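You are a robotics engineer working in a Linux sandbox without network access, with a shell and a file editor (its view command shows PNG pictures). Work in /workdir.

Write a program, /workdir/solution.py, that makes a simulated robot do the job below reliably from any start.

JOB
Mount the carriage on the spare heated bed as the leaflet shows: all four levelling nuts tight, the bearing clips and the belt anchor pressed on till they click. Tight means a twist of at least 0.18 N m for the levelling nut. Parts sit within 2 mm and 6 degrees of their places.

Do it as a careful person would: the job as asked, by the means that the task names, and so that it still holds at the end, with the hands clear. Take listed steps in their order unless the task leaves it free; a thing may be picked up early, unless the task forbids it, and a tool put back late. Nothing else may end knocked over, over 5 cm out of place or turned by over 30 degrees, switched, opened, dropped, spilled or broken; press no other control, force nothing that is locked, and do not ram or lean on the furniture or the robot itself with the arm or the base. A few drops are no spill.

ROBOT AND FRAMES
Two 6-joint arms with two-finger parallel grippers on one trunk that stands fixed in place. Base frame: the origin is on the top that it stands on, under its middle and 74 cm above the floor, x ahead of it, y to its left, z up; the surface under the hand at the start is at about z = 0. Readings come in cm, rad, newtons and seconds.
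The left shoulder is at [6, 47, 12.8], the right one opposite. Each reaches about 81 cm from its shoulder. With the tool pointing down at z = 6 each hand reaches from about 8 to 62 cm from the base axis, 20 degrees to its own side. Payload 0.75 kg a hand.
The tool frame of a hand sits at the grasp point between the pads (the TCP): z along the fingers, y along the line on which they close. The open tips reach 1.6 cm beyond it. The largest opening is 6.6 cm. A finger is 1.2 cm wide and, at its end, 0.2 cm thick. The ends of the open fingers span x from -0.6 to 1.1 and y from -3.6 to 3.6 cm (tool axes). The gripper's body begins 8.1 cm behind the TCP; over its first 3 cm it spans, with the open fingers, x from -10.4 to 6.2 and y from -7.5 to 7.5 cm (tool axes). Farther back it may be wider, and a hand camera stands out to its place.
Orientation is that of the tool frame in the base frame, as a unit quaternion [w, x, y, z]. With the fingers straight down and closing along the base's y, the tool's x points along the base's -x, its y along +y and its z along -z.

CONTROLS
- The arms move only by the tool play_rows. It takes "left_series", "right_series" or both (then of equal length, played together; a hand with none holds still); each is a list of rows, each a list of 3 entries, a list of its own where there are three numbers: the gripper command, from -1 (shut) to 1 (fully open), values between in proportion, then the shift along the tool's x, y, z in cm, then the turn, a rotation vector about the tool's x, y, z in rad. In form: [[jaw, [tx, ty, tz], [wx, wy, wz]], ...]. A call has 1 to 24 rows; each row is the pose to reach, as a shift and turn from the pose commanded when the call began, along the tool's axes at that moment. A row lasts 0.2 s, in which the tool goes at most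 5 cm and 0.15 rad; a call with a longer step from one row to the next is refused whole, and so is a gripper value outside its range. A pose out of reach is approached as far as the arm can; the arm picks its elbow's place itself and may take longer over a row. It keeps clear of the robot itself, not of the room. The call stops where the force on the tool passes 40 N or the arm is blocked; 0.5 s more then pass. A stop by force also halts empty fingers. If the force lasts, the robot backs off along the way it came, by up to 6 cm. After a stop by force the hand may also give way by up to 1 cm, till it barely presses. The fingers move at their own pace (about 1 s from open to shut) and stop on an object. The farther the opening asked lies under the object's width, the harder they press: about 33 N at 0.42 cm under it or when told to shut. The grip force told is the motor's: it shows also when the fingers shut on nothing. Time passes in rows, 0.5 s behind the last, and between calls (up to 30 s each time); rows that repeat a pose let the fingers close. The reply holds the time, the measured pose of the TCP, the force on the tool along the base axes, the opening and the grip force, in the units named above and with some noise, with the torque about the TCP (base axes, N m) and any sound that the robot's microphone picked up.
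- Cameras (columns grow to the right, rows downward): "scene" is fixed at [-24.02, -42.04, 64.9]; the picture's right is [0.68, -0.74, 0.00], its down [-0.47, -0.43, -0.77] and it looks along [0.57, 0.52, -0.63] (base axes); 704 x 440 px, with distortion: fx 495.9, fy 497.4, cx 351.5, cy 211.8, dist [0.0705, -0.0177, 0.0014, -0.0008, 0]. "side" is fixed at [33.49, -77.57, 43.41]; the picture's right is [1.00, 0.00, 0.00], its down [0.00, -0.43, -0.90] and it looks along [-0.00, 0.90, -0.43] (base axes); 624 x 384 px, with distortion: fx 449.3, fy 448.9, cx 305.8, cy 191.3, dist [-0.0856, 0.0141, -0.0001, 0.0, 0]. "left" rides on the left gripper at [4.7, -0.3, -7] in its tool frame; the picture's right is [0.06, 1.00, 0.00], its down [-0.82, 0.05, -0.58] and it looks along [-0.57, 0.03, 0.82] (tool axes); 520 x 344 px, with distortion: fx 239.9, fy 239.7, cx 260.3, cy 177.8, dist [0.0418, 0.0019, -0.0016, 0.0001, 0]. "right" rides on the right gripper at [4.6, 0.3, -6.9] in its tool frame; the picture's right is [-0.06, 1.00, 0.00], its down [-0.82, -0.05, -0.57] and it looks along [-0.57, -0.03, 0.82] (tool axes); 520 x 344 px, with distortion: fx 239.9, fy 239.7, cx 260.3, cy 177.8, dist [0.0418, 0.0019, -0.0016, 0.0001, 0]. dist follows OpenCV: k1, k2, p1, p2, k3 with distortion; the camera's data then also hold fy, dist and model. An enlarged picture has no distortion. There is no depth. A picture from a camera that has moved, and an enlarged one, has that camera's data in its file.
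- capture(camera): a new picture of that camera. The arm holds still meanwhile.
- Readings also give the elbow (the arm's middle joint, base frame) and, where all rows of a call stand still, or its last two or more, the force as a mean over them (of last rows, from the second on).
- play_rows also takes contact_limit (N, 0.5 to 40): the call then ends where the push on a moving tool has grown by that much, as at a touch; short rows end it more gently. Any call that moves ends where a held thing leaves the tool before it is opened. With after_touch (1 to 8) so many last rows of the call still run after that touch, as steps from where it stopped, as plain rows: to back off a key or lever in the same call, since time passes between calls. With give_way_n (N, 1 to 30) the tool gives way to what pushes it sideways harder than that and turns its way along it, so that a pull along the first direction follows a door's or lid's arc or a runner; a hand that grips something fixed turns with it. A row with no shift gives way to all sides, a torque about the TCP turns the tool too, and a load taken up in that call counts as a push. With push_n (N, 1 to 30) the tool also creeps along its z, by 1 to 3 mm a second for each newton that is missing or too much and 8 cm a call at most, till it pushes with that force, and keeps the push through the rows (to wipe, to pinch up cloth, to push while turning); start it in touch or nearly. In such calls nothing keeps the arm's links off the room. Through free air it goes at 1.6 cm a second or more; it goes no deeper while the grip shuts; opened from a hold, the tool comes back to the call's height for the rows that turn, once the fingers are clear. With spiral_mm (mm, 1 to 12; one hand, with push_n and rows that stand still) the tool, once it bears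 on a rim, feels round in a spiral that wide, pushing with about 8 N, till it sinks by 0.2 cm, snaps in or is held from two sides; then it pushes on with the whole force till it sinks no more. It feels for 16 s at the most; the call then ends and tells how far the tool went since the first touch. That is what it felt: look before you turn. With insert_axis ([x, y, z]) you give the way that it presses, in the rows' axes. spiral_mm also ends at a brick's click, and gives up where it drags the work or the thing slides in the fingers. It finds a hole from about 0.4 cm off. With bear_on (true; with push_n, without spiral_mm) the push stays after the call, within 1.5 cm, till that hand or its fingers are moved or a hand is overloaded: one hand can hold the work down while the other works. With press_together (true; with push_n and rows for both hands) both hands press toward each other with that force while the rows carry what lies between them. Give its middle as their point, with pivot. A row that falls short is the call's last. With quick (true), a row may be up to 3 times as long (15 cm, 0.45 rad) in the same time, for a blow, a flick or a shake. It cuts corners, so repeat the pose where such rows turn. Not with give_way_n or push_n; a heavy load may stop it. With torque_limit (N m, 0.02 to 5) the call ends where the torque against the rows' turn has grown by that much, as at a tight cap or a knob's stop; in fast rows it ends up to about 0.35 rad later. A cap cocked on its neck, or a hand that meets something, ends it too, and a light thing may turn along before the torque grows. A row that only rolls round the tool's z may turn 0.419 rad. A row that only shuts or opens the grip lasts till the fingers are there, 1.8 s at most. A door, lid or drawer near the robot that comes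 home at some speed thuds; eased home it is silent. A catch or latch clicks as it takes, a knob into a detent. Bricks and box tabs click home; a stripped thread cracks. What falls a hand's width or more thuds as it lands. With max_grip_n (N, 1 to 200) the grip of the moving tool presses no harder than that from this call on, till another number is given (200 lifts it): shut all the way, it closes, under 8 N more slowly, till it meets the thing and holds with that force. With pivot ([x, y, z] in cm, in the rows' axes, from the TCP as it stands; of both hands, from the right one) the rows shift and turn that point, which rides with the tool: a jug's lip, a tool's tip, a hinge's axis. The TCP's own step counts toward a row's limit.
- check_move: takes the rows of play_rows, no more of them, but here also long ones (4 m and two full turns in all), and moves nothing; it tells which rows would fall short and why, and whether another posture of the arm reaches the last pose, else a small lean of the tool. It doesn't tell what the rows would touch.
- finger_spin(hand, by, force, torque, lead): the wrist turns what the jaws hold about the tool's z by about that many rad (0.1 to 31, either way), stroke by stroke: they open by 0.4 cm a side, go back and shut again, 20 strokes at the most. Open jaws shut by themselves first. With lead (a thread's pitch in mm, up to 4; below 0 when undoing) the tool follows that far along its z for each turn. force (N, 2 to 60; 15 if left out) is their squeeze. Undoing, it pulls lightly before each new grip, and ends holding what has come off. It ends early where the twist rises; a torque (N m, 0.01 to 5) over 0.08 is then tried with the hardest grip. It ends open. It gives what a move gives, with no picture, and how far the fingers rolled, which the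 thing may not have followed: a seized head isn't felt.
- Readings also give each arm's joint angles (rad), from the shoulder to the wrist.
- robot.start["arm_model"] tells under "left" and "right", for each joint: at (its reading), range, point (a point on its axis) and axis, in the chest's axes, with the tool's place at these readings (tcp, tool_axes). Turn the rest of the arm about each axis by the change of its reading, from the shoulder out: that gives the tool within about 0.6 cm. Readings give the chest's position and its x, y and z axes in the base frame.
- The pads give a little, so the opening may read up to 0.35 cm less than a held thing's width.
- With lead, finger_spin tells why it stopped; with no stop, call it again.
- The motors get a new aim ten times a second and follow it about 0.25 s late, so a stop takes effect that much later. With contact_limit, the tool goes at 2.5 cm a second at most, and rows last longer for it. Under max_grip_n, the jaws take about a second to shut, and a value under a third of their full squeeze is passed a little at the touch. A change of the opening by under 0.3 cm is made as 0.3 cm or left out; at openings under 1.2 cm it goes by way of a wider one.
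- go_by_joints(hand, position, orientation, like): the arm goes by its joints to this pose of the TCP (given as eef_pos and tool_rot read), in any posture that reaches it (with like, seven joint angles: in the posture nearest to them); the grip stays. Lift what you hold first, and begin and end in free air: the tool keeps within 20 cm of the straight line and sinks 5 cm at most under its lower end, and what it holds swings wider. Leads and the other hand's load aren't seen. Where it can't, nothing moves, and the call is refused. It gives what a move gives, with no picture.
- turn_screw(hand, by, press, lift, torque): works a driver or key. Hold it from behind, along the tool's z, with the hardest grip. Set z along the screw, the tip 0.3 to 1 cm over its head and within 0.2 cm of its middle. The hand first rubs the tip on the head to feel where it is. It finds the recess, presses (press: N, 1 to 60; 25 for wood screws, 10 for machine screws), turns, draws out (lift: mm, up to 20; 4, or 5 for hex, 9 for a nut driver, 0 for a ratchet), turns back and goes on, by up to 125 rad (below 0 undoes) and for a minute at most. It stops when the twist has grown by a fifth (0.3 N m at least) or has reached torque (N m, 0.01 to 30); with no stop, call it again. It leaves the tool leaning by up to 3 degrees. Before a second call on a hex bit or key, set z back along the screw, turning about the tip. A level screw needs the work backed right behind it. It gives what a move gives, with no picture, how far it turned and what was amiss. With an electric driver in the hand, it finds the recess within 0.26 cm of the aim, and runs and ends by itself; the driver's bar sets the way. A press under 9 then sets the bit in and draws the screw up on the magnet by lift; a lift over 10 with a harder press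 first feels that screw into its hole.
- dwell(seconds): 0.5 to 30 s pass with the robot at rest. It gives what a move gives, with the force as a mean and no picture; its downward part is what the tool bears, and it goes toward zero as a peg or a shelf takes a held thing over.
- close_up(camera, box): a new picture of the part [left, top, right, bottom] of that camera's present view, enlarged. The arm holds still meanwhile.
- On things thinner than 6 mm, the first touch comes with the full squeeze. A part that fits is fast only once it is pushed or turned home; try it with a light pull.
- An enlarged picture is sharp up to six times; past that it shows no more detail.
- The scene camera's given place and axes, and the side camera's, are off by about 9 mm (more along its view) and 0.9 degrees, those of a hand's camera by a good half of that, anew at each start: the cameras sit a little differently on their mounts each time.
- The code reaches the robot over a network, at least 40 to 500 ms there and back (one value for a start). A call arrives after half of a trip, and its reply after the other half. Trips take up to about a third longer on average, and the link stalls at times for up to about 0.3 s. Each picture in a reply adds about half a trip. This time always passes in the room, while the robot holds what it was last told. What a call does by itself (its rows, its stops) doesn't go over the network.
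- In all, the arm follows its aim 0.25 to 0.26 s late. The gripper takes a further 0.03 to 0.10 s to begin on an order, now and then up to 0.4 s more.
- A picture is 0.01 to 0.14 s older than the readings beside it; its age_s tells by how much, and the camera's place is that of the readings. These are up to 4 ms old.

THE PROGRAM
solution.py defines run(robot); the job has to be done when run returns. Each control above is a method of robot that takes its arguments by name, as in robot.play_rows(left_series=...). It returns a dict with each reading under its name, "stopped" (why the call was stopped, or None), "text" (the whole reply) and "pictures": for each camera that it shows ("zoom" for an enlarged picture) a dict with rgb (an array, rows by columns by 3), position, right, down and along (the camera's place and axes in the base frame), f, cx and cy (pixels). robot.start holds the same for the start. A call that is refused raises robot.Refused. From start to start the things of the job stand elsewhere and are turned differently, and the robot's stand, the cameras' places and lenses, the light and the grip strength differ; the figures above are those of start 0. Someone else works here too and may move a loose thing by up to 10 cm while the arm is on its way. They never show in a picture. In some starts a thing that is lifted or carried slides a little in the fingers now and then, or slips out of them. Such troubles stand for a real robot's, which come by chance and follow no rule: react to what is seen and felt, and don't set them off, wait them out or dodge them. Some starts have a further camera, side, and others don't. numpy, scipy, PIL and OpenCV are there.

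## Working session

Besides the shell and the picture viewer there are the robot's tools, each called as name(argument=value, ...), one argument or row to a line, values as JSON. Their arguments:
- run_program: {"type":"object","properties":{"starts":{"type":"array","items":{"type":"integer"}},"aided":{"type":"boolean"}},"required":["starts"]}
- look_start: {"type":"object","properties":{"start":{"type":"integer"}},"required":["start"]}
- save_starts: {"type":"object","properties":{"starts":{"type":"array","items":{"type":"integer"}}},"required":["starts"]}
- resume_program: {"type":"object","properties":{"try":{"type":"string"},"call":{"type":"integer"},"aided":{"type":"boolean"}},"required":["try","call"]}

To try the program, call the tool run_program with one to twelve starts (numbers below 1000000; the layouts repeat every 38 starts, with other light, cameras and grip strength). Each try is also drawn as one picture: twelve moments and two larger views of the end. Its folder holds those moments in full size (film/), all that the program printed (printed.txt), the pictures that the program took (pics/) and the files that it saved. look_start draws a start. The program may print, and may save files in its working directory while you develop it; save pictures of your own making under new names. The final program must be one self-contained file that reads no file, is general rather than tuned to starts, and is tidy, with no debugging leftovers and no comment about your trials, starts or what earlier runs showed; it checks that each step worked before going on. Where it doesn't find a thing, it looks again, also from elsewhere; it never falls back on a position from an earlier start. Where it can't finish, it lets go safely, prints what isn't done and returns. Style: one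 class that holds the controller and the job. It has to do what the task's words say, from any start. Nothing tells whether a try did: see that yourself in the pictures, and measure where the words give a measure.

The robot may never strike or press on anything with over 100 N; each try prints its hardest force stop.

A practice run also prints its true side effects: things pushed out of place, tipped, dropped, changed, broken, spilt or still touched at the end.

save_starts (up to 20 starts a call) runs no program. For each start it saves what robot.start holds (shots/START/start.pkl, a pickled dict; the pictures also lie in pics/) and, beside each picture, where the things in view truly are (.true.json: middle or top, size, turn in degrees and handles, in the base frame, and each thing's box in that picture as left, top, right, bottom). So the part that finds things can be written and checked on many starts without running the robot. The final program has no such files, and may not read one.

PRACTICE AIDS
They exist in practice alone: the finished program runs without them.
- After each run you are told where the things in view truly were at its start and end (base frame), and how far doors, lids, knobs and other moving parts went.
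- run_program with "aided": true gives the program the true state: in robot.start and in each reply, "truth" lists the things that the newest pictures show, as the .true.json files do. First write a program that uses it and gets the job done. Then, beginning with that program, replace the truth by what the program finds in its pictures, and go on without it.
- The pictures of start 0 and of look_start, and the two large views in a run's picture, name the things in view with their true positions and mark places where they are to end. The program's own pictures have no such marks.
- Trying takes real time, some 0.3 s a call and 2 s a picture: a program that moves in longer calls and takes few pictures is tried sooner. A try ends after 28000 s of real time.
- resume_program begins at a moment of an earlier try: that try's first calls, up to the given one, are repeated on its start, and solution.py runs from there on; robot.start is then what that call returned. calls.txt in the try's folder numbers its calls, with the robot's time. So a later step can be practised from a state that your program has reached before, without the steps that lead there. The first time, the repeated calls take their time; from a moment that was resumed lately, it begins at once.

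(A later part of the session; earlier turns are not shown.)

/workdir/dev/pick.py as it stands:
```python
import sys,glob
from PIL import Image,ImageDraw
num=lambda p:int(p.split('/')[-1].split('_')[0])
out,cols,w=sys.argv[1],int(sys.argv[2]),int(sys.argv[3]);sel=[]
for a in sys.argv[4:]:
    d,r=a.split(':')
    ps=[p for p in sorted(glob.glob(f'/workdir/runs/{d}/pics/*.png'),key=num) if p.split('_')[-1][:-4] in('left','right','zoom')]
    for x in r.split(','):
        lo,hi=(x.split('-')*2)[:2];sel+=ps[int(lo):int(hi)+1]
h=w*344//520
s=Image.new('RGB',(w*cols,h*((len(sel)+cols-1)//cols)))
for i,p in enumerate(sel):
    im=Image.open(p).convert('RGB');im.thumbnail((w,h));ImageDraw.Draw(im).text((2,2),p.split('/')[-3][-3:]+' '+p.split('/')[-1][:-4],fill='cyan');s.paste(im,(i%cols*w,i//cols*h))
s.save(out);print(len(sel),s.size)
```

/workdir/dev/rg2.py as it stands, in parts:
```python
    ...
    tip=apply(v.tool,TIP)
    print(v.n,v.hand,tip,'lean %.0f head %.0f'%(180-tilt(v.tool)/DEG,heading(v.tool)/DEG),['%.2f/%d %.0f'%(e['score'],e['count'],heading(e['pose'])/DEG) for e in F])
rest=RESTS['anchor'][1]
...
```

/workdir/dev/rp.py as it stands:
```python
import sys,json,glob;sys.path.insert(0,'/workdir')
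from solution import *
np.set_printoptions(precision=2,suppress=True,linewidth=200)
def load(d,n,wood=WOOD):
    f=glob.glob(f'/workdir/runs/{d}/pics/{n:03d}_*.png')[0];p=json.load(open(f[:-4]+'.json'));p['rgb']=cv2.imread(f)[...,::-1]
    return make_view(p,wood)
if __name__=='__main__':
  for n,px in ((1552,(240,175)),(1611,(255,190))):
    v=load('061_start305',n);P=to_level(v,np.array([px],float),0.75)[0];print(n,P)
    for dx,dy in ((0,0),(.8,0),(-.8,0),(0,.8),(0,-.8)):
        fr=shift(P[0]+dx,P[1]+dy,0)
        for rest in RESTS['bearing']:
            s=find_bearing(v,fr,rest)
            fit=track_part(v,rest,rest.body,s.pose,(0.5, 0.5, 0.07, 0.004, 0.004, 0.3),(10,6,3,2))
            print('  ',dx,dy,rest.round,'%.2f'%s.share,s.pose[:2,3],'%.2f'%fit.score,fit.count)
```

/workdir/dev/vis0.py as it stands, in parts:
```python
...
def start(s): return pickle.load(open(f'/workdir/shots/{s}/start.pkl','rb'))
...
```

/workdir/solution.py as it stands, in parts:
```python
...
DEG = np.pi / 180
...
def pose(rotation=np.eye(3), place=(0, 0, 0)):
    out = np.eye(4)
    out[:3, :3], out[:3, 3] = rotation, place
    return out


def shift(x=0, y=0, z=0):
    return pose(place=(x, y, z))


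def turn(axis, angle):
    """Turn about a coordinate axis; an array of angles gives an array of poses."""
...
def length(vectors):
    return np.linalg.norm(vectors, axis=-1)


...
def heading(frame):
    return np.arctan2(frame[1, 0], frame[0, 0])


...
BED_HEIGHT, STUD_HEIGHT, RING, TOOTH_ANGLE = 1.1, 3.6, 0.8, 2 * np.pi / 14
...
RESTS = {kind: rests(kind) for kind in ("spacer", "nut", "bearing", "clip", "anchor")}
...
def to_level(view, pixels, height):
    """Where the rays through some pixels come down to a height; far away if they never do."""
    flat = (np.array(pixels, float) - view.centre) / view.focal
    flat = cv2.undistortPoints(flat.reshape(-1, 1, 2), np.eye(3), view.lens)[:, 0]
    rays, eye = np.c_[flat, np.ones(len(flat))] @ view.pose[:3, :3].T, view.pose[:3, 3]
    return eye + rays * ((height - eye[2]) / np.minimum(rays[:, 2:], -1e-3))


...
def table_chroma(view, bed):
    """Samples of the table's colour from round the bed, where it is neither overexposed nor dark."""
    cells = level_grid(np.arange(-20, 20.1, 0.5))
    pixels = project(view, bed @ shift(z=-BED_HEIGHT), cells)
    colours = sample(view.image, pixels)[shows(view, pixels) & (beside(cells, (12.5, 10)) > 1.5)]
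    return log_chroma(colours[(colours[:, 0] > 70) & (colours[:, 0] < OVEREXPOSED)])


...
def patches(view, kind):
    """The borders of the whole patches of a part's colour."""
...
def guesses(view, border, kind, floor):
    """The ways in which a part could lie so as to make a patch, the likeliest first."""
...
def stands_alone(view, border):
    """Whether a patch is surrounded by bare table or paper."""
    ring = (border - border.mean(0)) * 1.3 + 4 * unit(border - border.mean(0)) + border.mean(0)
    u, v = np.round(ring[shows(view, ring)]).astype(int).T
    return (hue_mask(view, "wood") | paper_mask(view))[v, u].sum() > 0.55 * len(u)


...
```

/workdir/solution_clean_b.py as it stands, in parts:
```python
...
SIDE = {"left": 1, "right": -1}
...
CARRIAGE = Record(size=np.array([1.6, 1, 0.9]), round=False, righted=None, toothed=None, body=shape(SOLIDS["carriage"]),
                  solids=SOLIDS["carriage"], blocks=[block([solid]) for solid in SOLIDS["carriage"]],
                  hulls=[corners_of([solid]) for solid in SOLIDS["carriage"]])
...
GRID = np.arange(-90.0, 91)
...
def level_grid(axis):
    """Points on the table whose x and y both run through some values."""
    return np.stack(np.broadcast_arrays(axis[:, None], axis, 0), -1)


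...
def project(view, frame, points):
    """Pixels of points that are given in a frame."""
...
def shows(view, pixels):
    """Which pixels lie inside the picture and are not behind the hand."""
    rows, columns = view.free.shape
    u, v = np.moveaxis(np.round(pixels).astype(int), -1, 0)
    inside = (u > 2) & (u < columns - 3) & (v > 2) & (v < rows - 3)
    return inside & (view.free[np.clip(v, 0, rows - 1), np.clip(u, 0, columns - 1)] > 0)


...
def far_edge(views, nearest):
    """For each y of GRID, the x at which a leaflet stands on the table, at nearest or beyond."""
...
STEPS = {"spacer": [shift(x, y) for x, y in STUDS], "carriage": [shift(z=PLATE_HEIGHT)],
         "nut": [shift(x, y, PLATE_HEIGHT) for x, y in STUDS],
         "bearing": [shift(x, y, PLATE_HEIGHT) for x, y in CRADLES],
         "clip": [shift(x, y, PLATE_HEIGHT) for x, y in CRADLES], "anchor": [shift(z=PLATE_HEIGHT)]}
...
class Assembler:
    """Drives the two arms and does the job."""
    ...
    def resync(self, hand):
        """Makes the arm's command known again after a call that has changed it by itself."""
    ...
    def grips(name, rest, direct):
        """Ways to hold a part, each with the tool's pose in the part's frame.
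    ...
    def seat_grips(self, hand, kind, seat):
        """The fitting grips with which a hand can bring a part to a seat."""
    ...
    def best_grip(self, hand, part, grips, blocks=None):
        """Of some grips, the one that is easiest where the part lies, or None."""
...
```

View /workdir/v/a.png

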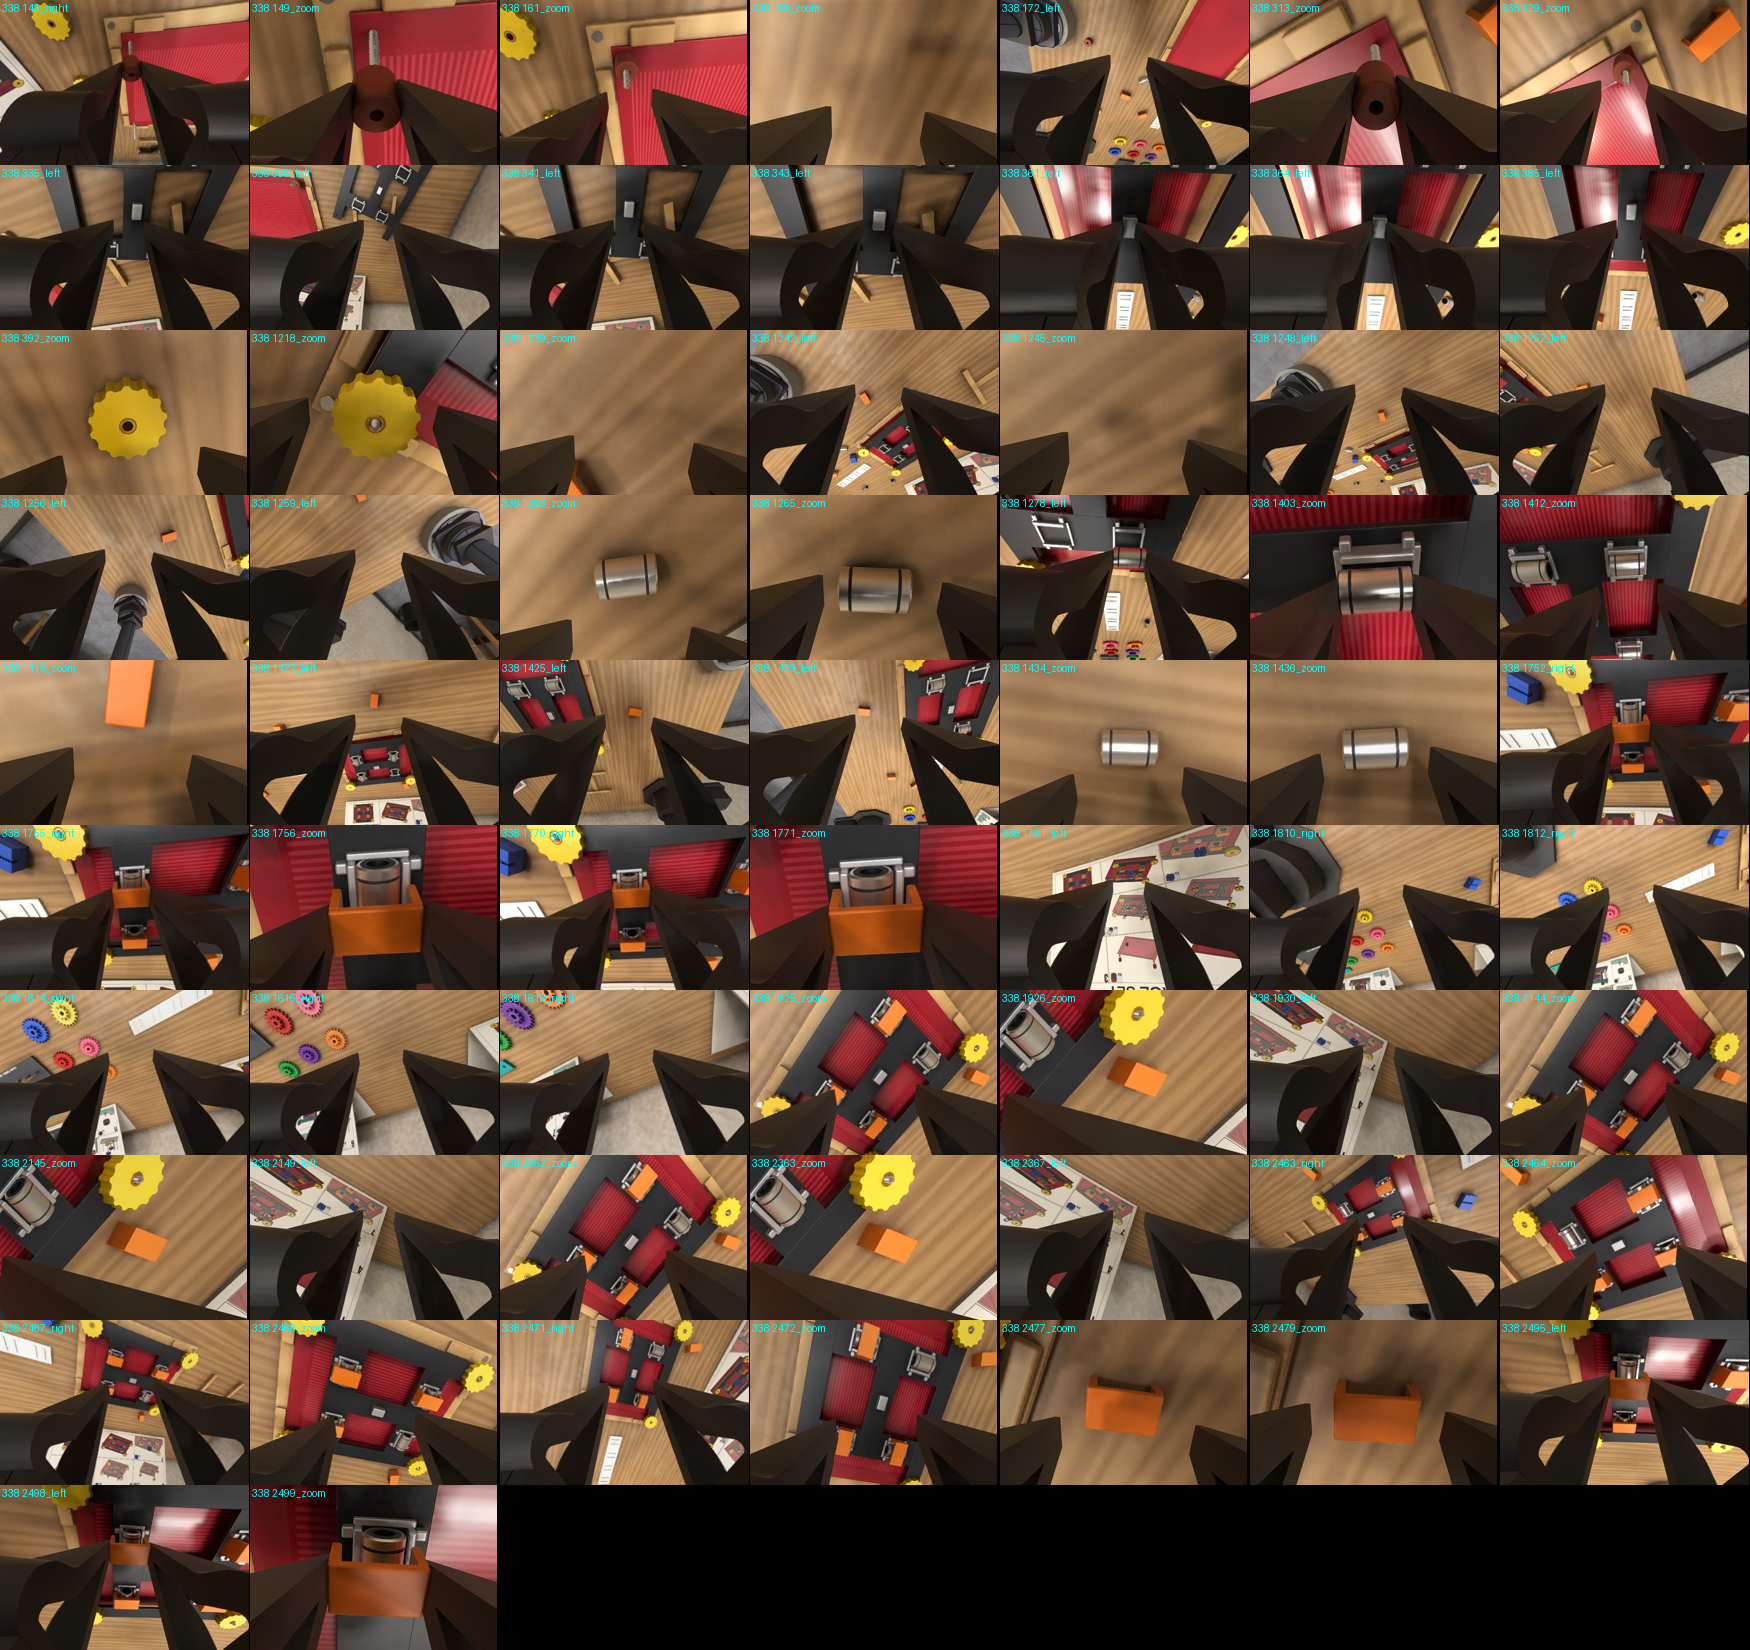

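View /workdir/v/b.png

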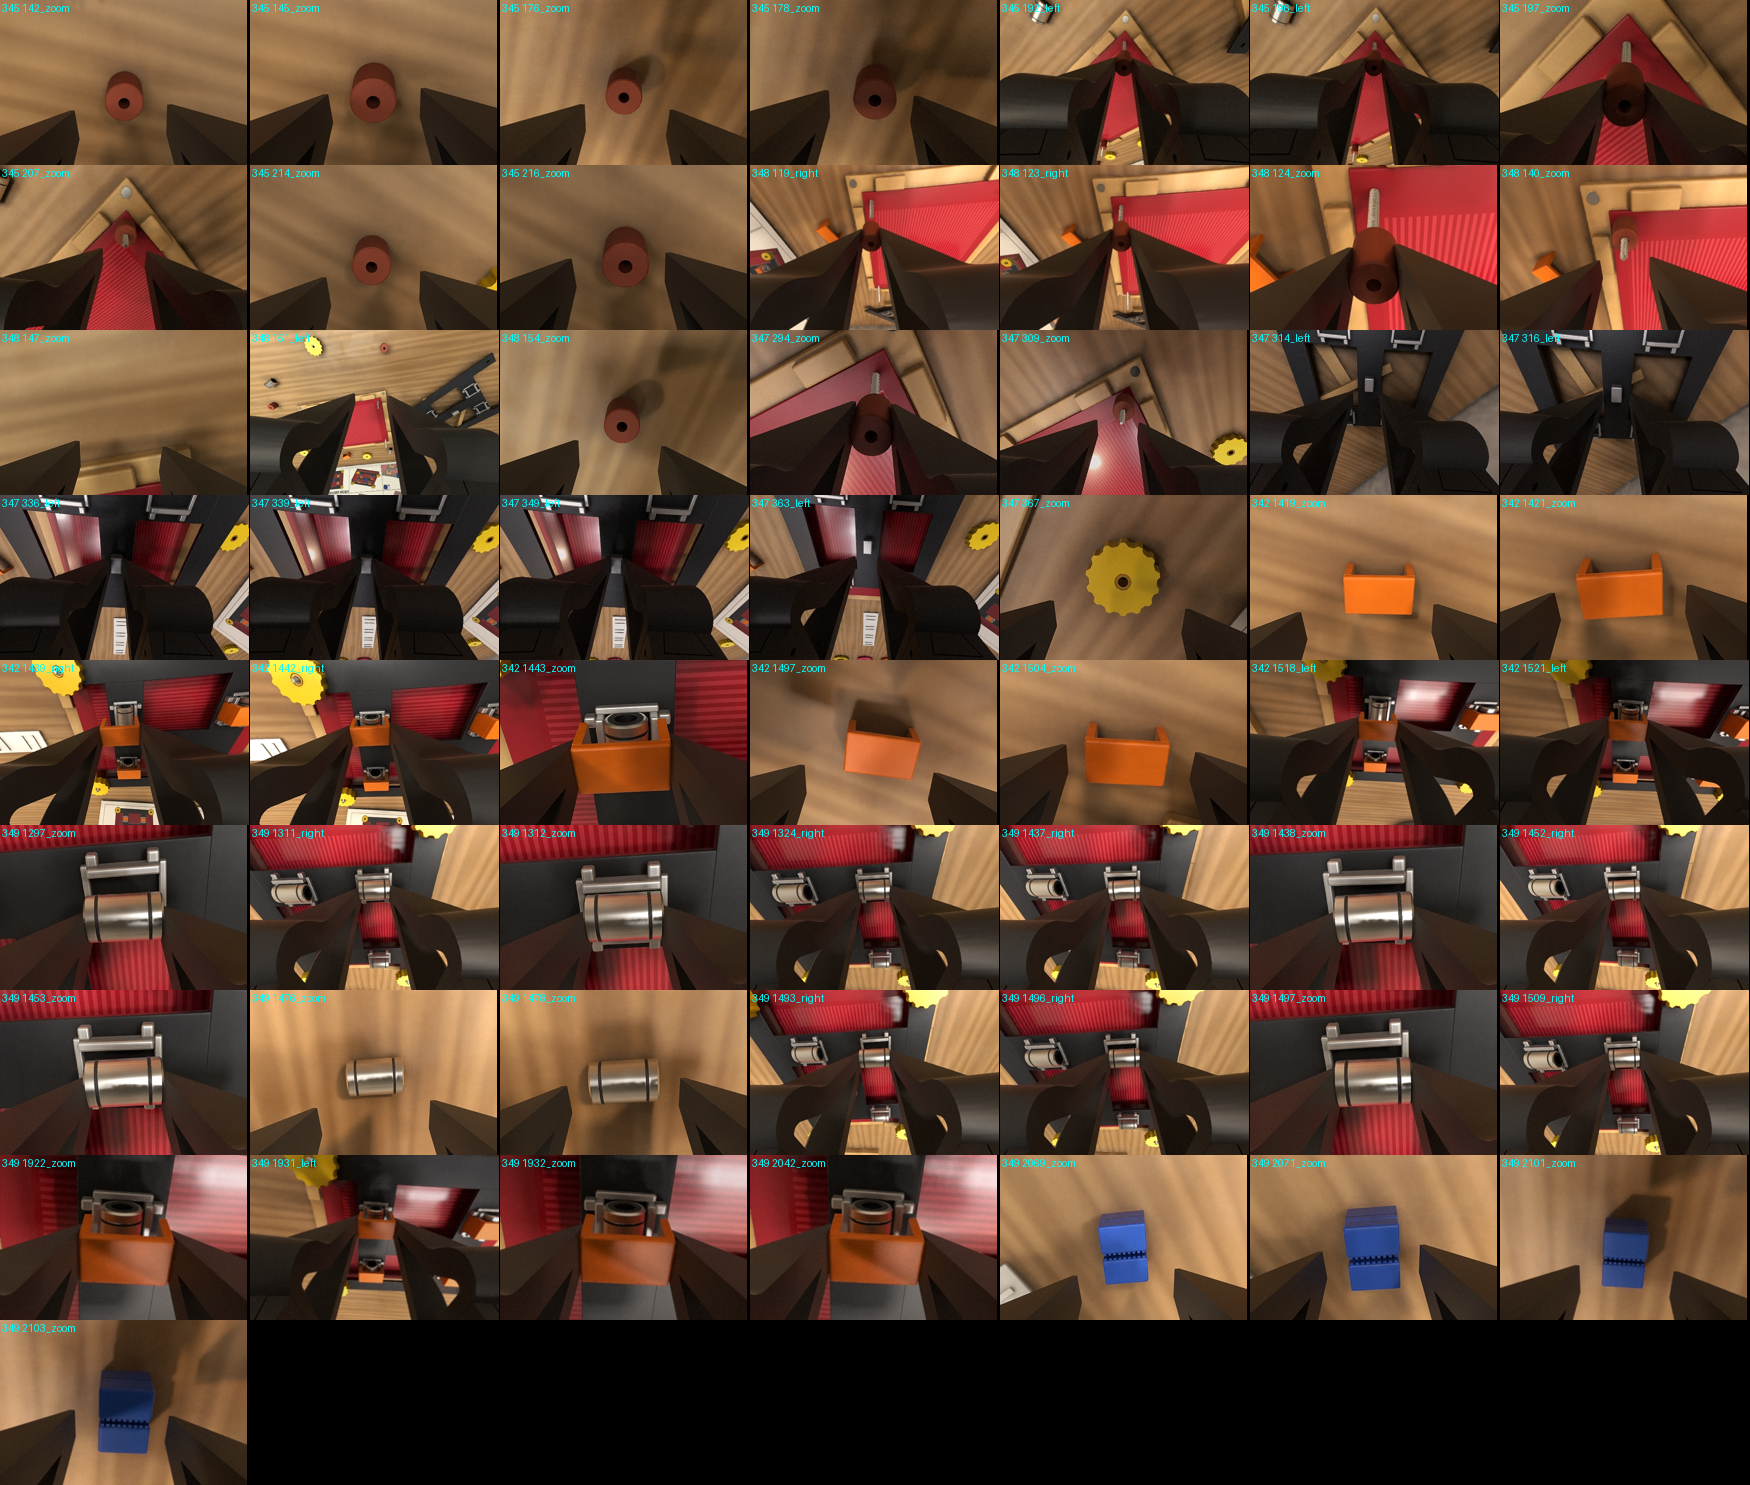

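```bash
cd /workdir; sed -n '/^def far_edge/,/^def rough/p' solution.py; sed -n '/    def __init__/,/    def call/p' solution.py | head -40;  sed -n '/    def clearance/,/    def travel/p' solution.py; sed -n '/    def find_fallen/,/    def drag/p' solution.py; cat > dev/rp4.py <<'E'
from rp import *
import re
d='064_start338'
num=lambda p:int(p.split('/')[-1].split('_')[0])
ps=[p for p in sorted(glob.glob(f'/workdir/runs/{d}/pics/*.png'),key=num) if p.split('_')[-1][:-4] in('left','right','zoom')]
s=''.join({'zoom':'.','left':'L','right':'R'}[p.split('_')[-1][:-4]] for p in ps)
bed=shift(34.7,8.1,BED_HEIGHT)@turn(Z,90*DEG)
w=np.median(np.concatenate([table_chroma(load(d,num(p)),bed) for p in ps[3:10]]),0);print(w,s[:34])
groups=[range(10,18)]+[range(m.start(),m.start()+5) for m in re.finditer('LLLLLRRRRR',s)][:6]+[range(486,491)]
for g in groups:
    print('--',[num(ps[i]) for i in g])
    for i in g:
        v=load(d,num(ps[i]),w)
        for k in ('clip','bearing','spacer','nut','anchor'):
          for b in patches(v,k):
            P=to_level(v,[b.mean(0)],0.8)[0]
            if length(P[:2]-(48.2,17))<(9 if k=='clip' else 5):
                G=guesses(v,b,k,0)
                if G:
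                    q=next(x for x in G if x.rest is RESTS[k][0])
                    print('  ',num(ps[i]),k,q.pose[:2,3],'head %.0f'%(heading(q.pose)/DEG),'share %.2f %.2f'%(G[0].share,q.share),stands_alone(v,b),'range %.0f'%length(q.pose[:3,3]-v.pose[:3,3]))
E
cd dev; OMP_NUM_THREADS=1 timeout 200 python rp4.py
```

```text
def far_edge(views, nearest):
    """For each y of GRID, the x at which a leaflet stands on the table, at nearest or beyond."""
    cells = level_grid(GRID)
    votes = np.zeros(cells.shape[:2])
    for view in views:
        pixels, green = project(view, np.eye(4), cells), view.image[..., 1]
        pale = hue_mask(view, "bearing") & (green > 0.7 * np.median(green[view.free > 0]))
        pale = cv2.morphologyEx(pale & view.unknown, cv2.MORPH_OPEN, np.ones((3, 3)))
        votes += shows(view, pixels) * sample(pale - 2.0 * hue_mask(view, "wood"), pixels)
    blocked = cv2.morphologyEx((votes > 0).astype(np.uint8), cv2.MORPH_CLOSE, np.ones((3, 5)))
    blocked = cv2.morphologyEx(blocked & (votes > -3), cv2.MORPH_OPEN, np.ones((1, 9)))
    blocked[GRID < nearest], blocked[-1] = 0, 1
    return cv2.erode(GRID[blocked.argmax(0)][None] - 0.5, np.ones((1, 5)))[0]


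def rough_carriage(view, height):
    def __init__(self, robot):
        self.robot = robot
        self.state = robot.start
        self.pictures = robot.start["pictures"]
        self.arms = {hand: Record(errors=np.zeros(len(ARM_SPREAD)), command=None, opening=FULL_OPENING,
                                  held=None, fingers=None, sightings=[], wood=WOOD, swatches=[]) for hand in SIDE}
        self.bed = None
        self.far_edge = np.full(len(GRID), 50.0)
        self.parts = []
        self.mounted = []
        self.bare = None
        self.snapped = False
        self.surveys = 0
        self.failures = []

    # ---- readings and calibrated kinematics

    def call(self, control, **arguments):
    def clearance(self, tool, opening, blocks=()):
        """Least room between the hand and the table, the trunk, the leaflets and some blocks."""
        points = hand_points(opening)
        margin = np.clip(-0.12 * points[:, 2], 0, 1)
        points = apply(tool, points)
        x, y, z = points.T
        trunk_radius = np.interp(z, (4, 7, 11, 13, 40), (5.1, 4.3, 3.5, 2.3, 7))
        trunk = np.hypot(x + 0.35 * np.maximum(z - 11, 0), y) - trunk_radius
        gaps = [z + 0.3, trunk, np.maximum((np.interp(y, GRID, self.far_edge) - x) * 0.9 + z * 0.43, z - 30)]
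        if blocks:
            frames, halves, radii, tops = (np.array(values)[:, None] for values in zip(*blocks))
            local = (points - frames[..., :3, 3]) @ frames[:, 0, :3, :3]
            gaps.append(np.maximum(beside(local, halves) - radii, local[..., 2] - tops).min(0))
        return (np.min(gaps, 0) - margin).min()

    def travel(self, hand, target):
    def find_fallen(self, hand, kind, drags=3):
        """Looks at the work from several sides. Tells whether two close pictures agree on a part that lies on it.

        One that shows only by its colour lies askew or half hidden, so it is dragged clear and looked for again.
        """
        def look(place, zoom):
            view = self.look(hand, place[:3, 3], zoom)
            view.free &= ~self.known_work(view, [kind])
            return view

        seen, views = [], []
        for spin in heading(self.tool(hand) @ DOWN) + np.array([0, 1.6, -1.6, 3.1, 0.8, -0.8]):
            if self.look_at(hand, self.bed[:2, 3], 21, spin, 5):
                for part in seen:
                    again = Record(kind=kind, rest=part.rest, pose=part.pose, range=0)
                    if self.refit(look(part.pose, 4), again) and length(again.pose[:3, 3] - part.pose[:3, 3]) < 0.45:
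                        self.parts.append(again)
                        return True
                views.append(look(self.bed, 1.8))
                seen += [part for part in self.strays(views[-1], kind) if self.refit(look(part.pose, 4), part)]
        for spot in coloured_spots(views, kind) if drags and kind != "bearing" else ():
            if self.off_nest(spot) < 0.5 and spot[2] > BED_HEIGHT + 0.2:
                self.drag(spot)
                return self.find_fallen(hand, kind, drags - 1)
        return False

    def drag(self, middle):
[ 0.26 -0.4 ] LRLLLLLLLLLLLLLLLLLRRRRRRRRRRRRRR.
-- [30, 32, 35, 38, 40, 43, 48, 51]
   35 clip [50.41 15.7 ] head 12 share 0.89 0.85 True range 35
   35 bearing [46.27 18.43] head 120 share 0.45 0.45 True range 33
   38 clip [48.32 17.4 ] head 12 share 0.90 0.90 True range 30
   40 clip [48.57 16.75] head 12 share 0.91 0.91 True range 33
   43 clip [49.35 15.69] head 12 share 0.79 0.79 True range 39
-- [40, 43, 48, 51, 56]
   40 clip [48.57 16.75] head 12 share 0.91 0.91 True range 33
   43 clip [49.35 15.69] head 12 share 0.79 0.79 True range 39
-- [1078, 1080, 1082, 1086, 1088]
   1080 clip [47.83 17.15] head 12 share 0.89 0.89 True range 32
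   1082 clip [47.23 15.78] head 156 share 0.55 0.53 True range 36
-- [1791, 1793, 1795, 1798, 1803]
   1793 clip [49.03 17.27] head 12 share 0.88 0.88 True range 30
   1795 nut [44.78 18.49] head 0 share 0.79 0.79 True range 33
   1798 clip [50.09 15.45] head 12 share 0.88 0.88 True range 35
   1798 nut [45.08 17.9 ] head 0 share 0.79 0.79 True range 33
-- [1822, 1824, 1826, 1830, 1832]
   1822 clip [48.85 16.41] head 12 share 0.91 0.91 True range 30
   1824 nut [43.98 17.29] head 0 share 0.82 0.82 True range 31
-- [1875, 1877, 1879, 1884, 1886]
   1875 clip [48.39 17.41] head 12 share 0.90 0.90 True range 30
   1877 clip [49.18 17.16] head 0 share 0.65 0.61 True range 33
   1877 nut [43.67 17.87] head 0 share 0.81 0.81 True range 31
   1879 clip [49.52 15.61] head 12 share 0.77 0.77 True range 40
   1879 nut [45.6  16.74] head 0 share 0.76 0.76 True range 37
-- [1930, 1932, 1934, 1938, 1940]
   1932 clip [47.81 17.16] head 12 share 0.92 0.92 True range 32
   1934 clip [47.98 16.02] head 0 share 0.81 0.81 True range 37
   1934 nut [43.82 16.46] head 0 share 0.83 0.83 False range 35
-- [2422, 2424, 2426, 2429, 2434]
   2424 clip [49.05 17.26] head 12 share 0.90 0.90 True range 31
   2426 nut [44.78 18.51] head 0 share 0.79 0.79 True range 33
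   2429 clip [50.08 15.41] head 12 share 0.89 0.89 True range 35
   2429 nut [45.06 17.88] head 0 share 0.79 0.79 True range 33
```

```bash
cd /workdir; cat > dev/rp5.py <<'E'
from rp import *
import re,time
d='064_start338'
num=lambda p:int(p.split('/')[-1].split('_')[0])
ps=[p for p in sorted(glob.glob(f'/workdir/runs/{d}/pics/*.png'),key=num) if p.split('_')[-1][:-4] in('left','right','zoom')]
s=''.join({'zoom':'.','left':'L','right':'R'}[p.split('_')[-1][:-4]] for p in ps)
import pickle
start=pickle.load(open('/workdir/shots/34/start.pkl','rb'))
j=Assembler(Record(start=start));j.bed=shift(34.7,8.1,BED_HEIGHT)@turn(Z,90*DEG)
w=np.array([.26,-.4])
for h in SIDE: j.resync(h)
V=[load(d,num(ps[i]),w) for i in list(range(12,17))+list(range(28,33))]
for v in V: v.unknown=v.free
j.far_edge=far_edge(V,47.7);print(np.interp([5,10,15,17,20,25,30],GRID,j.far_edge))
for kind,seats in STEPS.items():
    for seat in seats:
        if len(j.mounted)<16: j.mounted.append(Record(kind=kind,rest=CARRIAGE if kind=='carriage' else RESTS[kind][0],pose=seat))
seat=STEPS['clip'][3]
fit={h:j.seat_grips(h,'clip',seat) for h in SIDE};mv=j.grips('clip',RESTS['clip'][0],False)
def P(k,x,y,a): return Record(kind=k,rest=RESTS[k][0],pose=shift(x,y)@turn(Z,a*DEG))
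for name,gh in (('none',[]),('bearing',[P('bearing',46.3,18.4,120)]),('clip dup',[P('clip',47.2,15.8,156)]),('nut',[P('nut',44.8,18.5,0)])):
  for x,y in ((48.2,17),(47.8,17.2),(48.8,17)):
    c=P('clip',x,y,12);j.parts=[c]+gh
    print(name,x,y,[(h,bool(j.best_grip(h,c,fit[h])),bool(j.best_grip(h,c,mv))) for h in SIDE])
for m in [m for m in re.finditer('LLLLLRRRRR',s)]:
    out=[]
    for i in range(m.start(),m.start()+5):
        v=load(d,num(ps[i]),w)
        f=(v.image.max(2)>0).astype(np.uint8)
        px=project(v,shift(46.3,18.4),level_grid(np.array([-2.5,0,2.5]))).reshape(-1,2)
        ok=shows(v,px);u,r=np.clip(px.astype(int),0,(519,343)).T
        dark=v.image[r,u].max(1)<60
        out.append('%d/%d/%.0f'%(ok.sum(),(dark&ok).sum(),length(v.pose[:3,3]-(46.3,18.4,0))))
    print(num(ps[m.start()]),out)
E
cd dev; OMP_NUM_THREADS=1 timeout 200 python rp5.py
```

```text
Traceback (most recent call last):
  File "/workdir/solution.py", line 913, in resync
    self.call("go_by_joints", hand=hand, position=target[:3, 3].tolist(),
    ~~~~~~~~~^^^^^^^^^^^^^^^^^^^^^^^^^^^^^^^^^^^^^^^^^^^^^^^^^^^^^^^^^^^^
              orientation=np.roll(Rotation.from_matrix(target[:3, :3]).as_quat(), 1).tolist(),
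              ^^^^^^^^^^^^^^^^^^^^^^^^^^^^^^^^^^^^^^^^^^^^^^^^^^^^^^^^^^^^^^^^^^^^^^^^^^^^^^^^
              like=self.state[hand + "_joint angles"])
              ^^^^^^^^^^^^^^^^^^^^^^^^^^^^^^^^^^^^^^^^
  File "/workdir/solution.py", line 856, in call
    reply = getattr(self.robot, control)(**arguments)
            ~~~~~~~^^^^^^^^^^^^^^^^^^^^^
AttributeError: 'types.SimpleNamespace' object has no attribute 'go_by_joints'

During handling of the above exception, another exception occurred:

Traceback (most recent call last):
  File "/workdir/dev/rp5.py", line 11, in <module>
    for h in SIDE: j.resync(h)
                   ~~~~~~~~^^^
  File "/workdir/solution.py", line 916, in resync
    except self.robot.Refused:
           ^^^^^^^^^^^^^^^^^^
AttributeError: 'types.SimpleNamespace' object has no attribute 'Refused'
```

```bash
cd /workdir/dev; sed -i '/j.resync(h)/d' rp5.py; OMP_NUM_THREADS=1 timeout 200 python rp5.py
```

```text
[60.5 60.5 60.5 60.5 60.5 63.5 63.5]
none 48.2 17 [('left', True, True), ('right', False, False)]
none 47.8 17.2 [('left', False, True), ('right', False, False)]
none 48.8 17 [('left', True, True), ('right', False, False)]
bearing 48.2 17 [('left', False, True), ('right', False, False)]
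bearing 47.8 17.2 [('left', False, True), ('right', False, False)]
bearing 48.8 17 [('left', True, True), ('right', False, False)]
clip dup 48.2 17 [('left', False, True), ('right', False, False)]
clip dup 47.8 17.2 [('left', False, True), ('right', False, False)]
clip dup 48.8 17 [('left', False, True), ('right', False, False)]
nut 48.2 17 [('left', False, True), ('right', False, False)]
nut 47.8 17.2 [('left', False, True), ('right', False, False)]
nut 48.8 17 [('left', True, True), ('right', False, False)]
40 ['9/0/32', '9/0/37', '0/0/34', '0/0/42', '9/8/47']
1078 ['0/0/30', '7/0/31', '9/2/35', '0/0/33', '0/0/38']
1791 ['0/0/27', '6/0/30', '9/2/34', '9/1/34', '0/0/41']
1822 ['9/1/30', '9/0/32', '8/0/37', '0/0/37', '0/0/44']
1875 ['6/0/30', '9/1/32', '9/0/38', '0/0/35', '0/0/43']
1930 ['0/0/30', '7/0/31', '9/2/36', '0/0/33', '0/0/38']
1985 ['0/0/28', '5/0/30', '9/2/34', '9/1/34', '0/0/41']
2041 ['9/1/30', '9/0/32', '9/0/37', '0/0/37', '0/0/44']
2094 ['6/0/30', '9/1/32', '9/0/38', '0/0/35', '0/0/43']
2149 ['0/0/31', '7/0/31', '9/1/36', '0/0/33', '0/0/38']
2203 ['0/0/28', '5/0/30', '9/2/34', '9/1/34', '0/0/41']
2259 ['9/1/30', '9/0/32', '9/0/37', '0/0/37', '0/0/44']
2313 ['6/0/30', '9/1/32', '9/0/38', '0/0/35', '0/0/43']
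2367 ['0/0/30', '7/0/31', '9/1/35', '0/0/33', '0/0/38']
2422 ['0/0/28', '7/0/30', '9/2/34', '9/1/34', '0/0/41']
```

```bash
cd /workdir/dev; python - <<'E'
s=open('rp5.py').read()
s=s[:s.index("for name,gh in")]+'''
for fe in (50,52,54,56,58):
  j.far_edge=np.full(len(GRID),fe+.5)
  row=[]
  for x,y,a in ((48.2,17,19),(48.2,17,12),(48.0,17.1,12),(48.4,17,12),(48.2,17,24),(48.2,17,0)):
    c=P('clip',x,y,a);j.parts=[c];g=j.best_grip('left',c,mv)
    row.append((int(bool(j.best_grip('left',c,fit['left']))),g.style if g else None))
  print(fe,row)
for i in range(10,18):
    v=load(d,num(ps[i]),w);print(num(ps[i]),v.pose[:3,3])
'''
open('rp6.py','w').write(s)
E
OMP_NUM_THREADS=1 timeout 200 python rp6.py; cd ..; python dev/pick.py v/a.png 4 420 064_start338:10-17,231-235,241-243; grep -h -i -m3 'edge' runs/060_start300/dev.txt; ls -d runs/*_start{34,72,110,224,262,300} 2>/dev/null
```

```text
[60.5 60.5 60.5 60.5 60.5 63.5 63.5]
50 [(0, (10, 180)), (0, (10, 180)), (0, (10, 180)), (0, (10, 180)), (0, (10, 180)), (0, (10, 180))]
52 [(0, (0, 180)), (0, (0, 180)), (0, (0, 180)), (0, (0, 180)), (0, (0, 180)), (1, (0, 270))]
54 [(1, (0, 270)), (1, (0, 270)), (0, (0, 180)), (1, (0, 270)), (1, (0, 270)), (1, (0, 270))]
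56 [(1, (0, 270)), (1, (0, 270)), (0, (0, 0)), (1, (0, 270)), (1, (0, 270)), (1, (0, 270))]
58 [(1, (0, 270)), (1, (0, 270)), (0, (0, 0)), (1, (0, 270)), (1, (0, 270)), (1, (0, 270))]
30 [34.54 12.46 21.55]
32 [33.18 14.06 26.74]
35 [23.17  6.88 19.76]
38 [45.8  19.47 29.62]
40 [34.87 19.46 29.53]
43 [23.68 19.39 29.64]
48 [30.04 18.27 29.99]
51 [17.92  8.05 29.81]
16 (1680, 1108)
runs/043_start34
runs/049_start224
runs/056_start262
runs/060_start300
```

View /workdir/v/a.png

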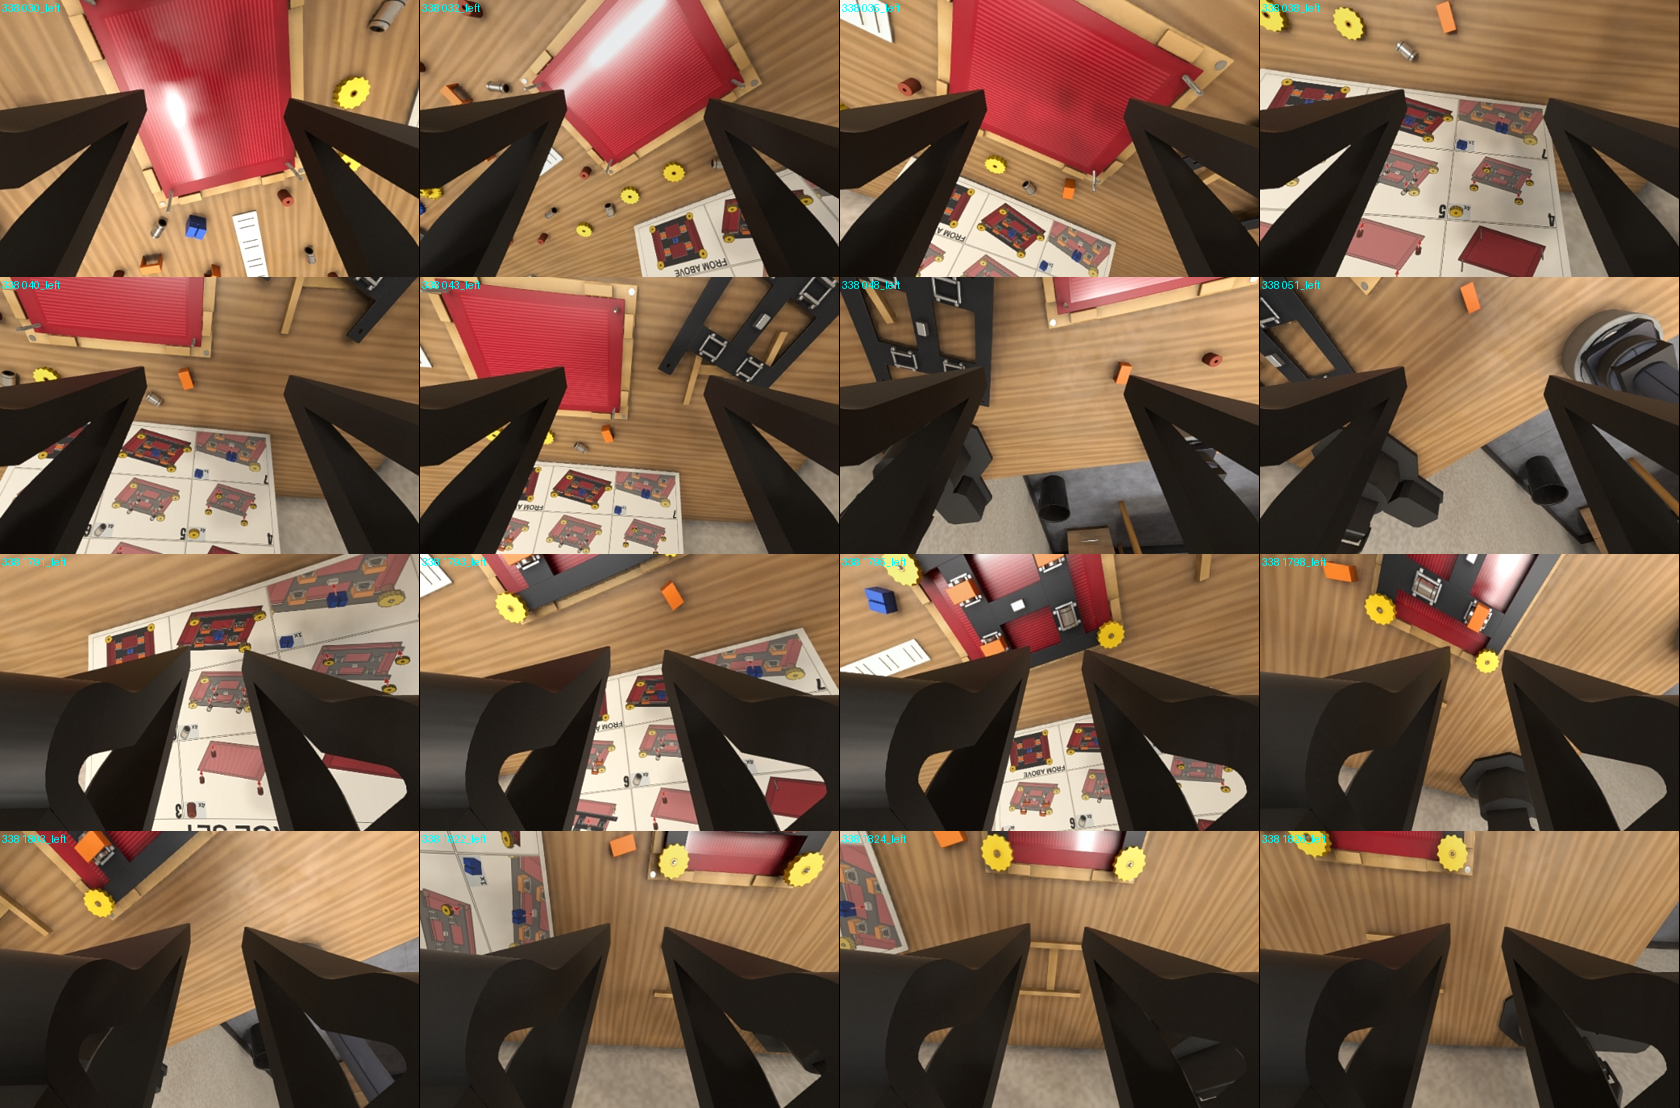

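```bash
cd /workdir && cmp solution.py solution_clean_b.py && echo same; wc -l solution.py; python3 -m py_compile solution.py && echo compiles; grep -nE "open\(|imwrite|imread|pickle|np\.load|np\.save|truth|\.json|start [0-9]+|trial" solution.py | head -20; grep -nE "^(class|def|import|from) " solution.py; ls -d /workdir/*/ | head -30
```

```text
same
2040 solution.py
compiles
7:import re
8:from itertools import product
9:from types import SimpleNamespace as Record
11:import cv2
12:import numpy as np
13:from scipy.optimize import least_squares
14:from scipy.spatial.transform import Rotation
23:def pose(rotation=np.eye(3), place=(0, 0, 0)):
29:def shift(x=0, y=0, z=0):
33:def turn(axis, angle):
43:def twist(vector):
48:def untwist(frame):
52:def inv(frame):
56:def apply(frame, points):
60:def length(vectors):
64:def unit(vectors):
68:def beside(points, half):
74:def heading(frame):
78:def tilt(frame):
83:def jacobian(function, at, step=1e-5):
104:def shoulder(hand):
108:def link_frames(hand, joints):
117:def forward(hand, joints):
121:def inverse(hand, tool):
136:def arm_is_clear(hand, joints):
143:def joint_torques(hand, joints, loads):
153:def joint_slack(hand, joints, payload):
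162:def hand_points(opening):
192:def box(xs, ys, zs, material):
199:def cylinder(x, y, radius, zs, material, sides=24):
206:def moved(frame, solids):
210:def nest_solids():
220:def carriage_solids():
235:def bearing_solids():
264:def shape(solids, backdrop=()):
287:def cast(body, eye, points):
305:def subset(record, chosen):
309:def corners_of(solids):
313:def block(solids, rounded=False):
320:def toothed_nut():
326:def resting(kind, rotation, righted=None):
346:def rests(kind):
374:def level_grid(axis):
379:def make_view(picture, wood=WOOD):
390:def project(view, frame, points):
401:def to_level(view, pixels, height):
409:def shows(view, pixels):
417:def sample(image, pixels):
422:def silhouette(view, frame, hulls, margin=0):
430:def log_chroma(colours):
435:def table_chroma(view, bed):
443:def hue_distances(view, colours):
458:def hue_mask(view, name):
466:def paper_mask(view):
475:def outline(view, frame, body, spacing=5):
502:def find_edges(view, frame, marks, reach):
537:def edge_errors(view, frame, edges):
541:def track(view, marks_from, prior, spread, reaches=(6, 3, 2), start=None):
562:def track_shape(view, body, prior, spread, reaches=(6, 3, 2), start=None):
566:def track_part(view, rest, body, prior, spread, reaches):
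581:def find_bearing(view, frame, rest):
608:def finger_marks(opening, eye):
623:def bed_rim(view):
637:def red_places(view):
646:def fit_bed(view, guess):
670:def patches(view, kind):
682:def overlap(view, border, rest, frame):
704:def guesses(view, border, kind, floor):
722:def coloured_spots(views, kind):
738:def stands_alone(view, border):
745:def far_edge(views, nearest):
760:def rough_carriage(view, height):
779:def bare_table(views):
835:class Assembler:
2039:def run(robot):
/workdir/__pycache__/
/workdir/dev/
/workdir/pics/
/workdir/runs/
/workdir/shots/
/workdir/src/
/workdir/src_036/
/workdir/src_040/
/workdir/src_042/
/workdir/src_043/
/workdir/src_045/
/workdir/src_046/
/workdir/src_047/
/workdir/src_049/
/workdir/src_050/
/workdir/src_052/
/workdir/src_056/
/workdir/src_057/
/workdir/src_060/
/workdir/src_061/
/workdir/src_063/
/workdir/start0/
/workdir/v/
```

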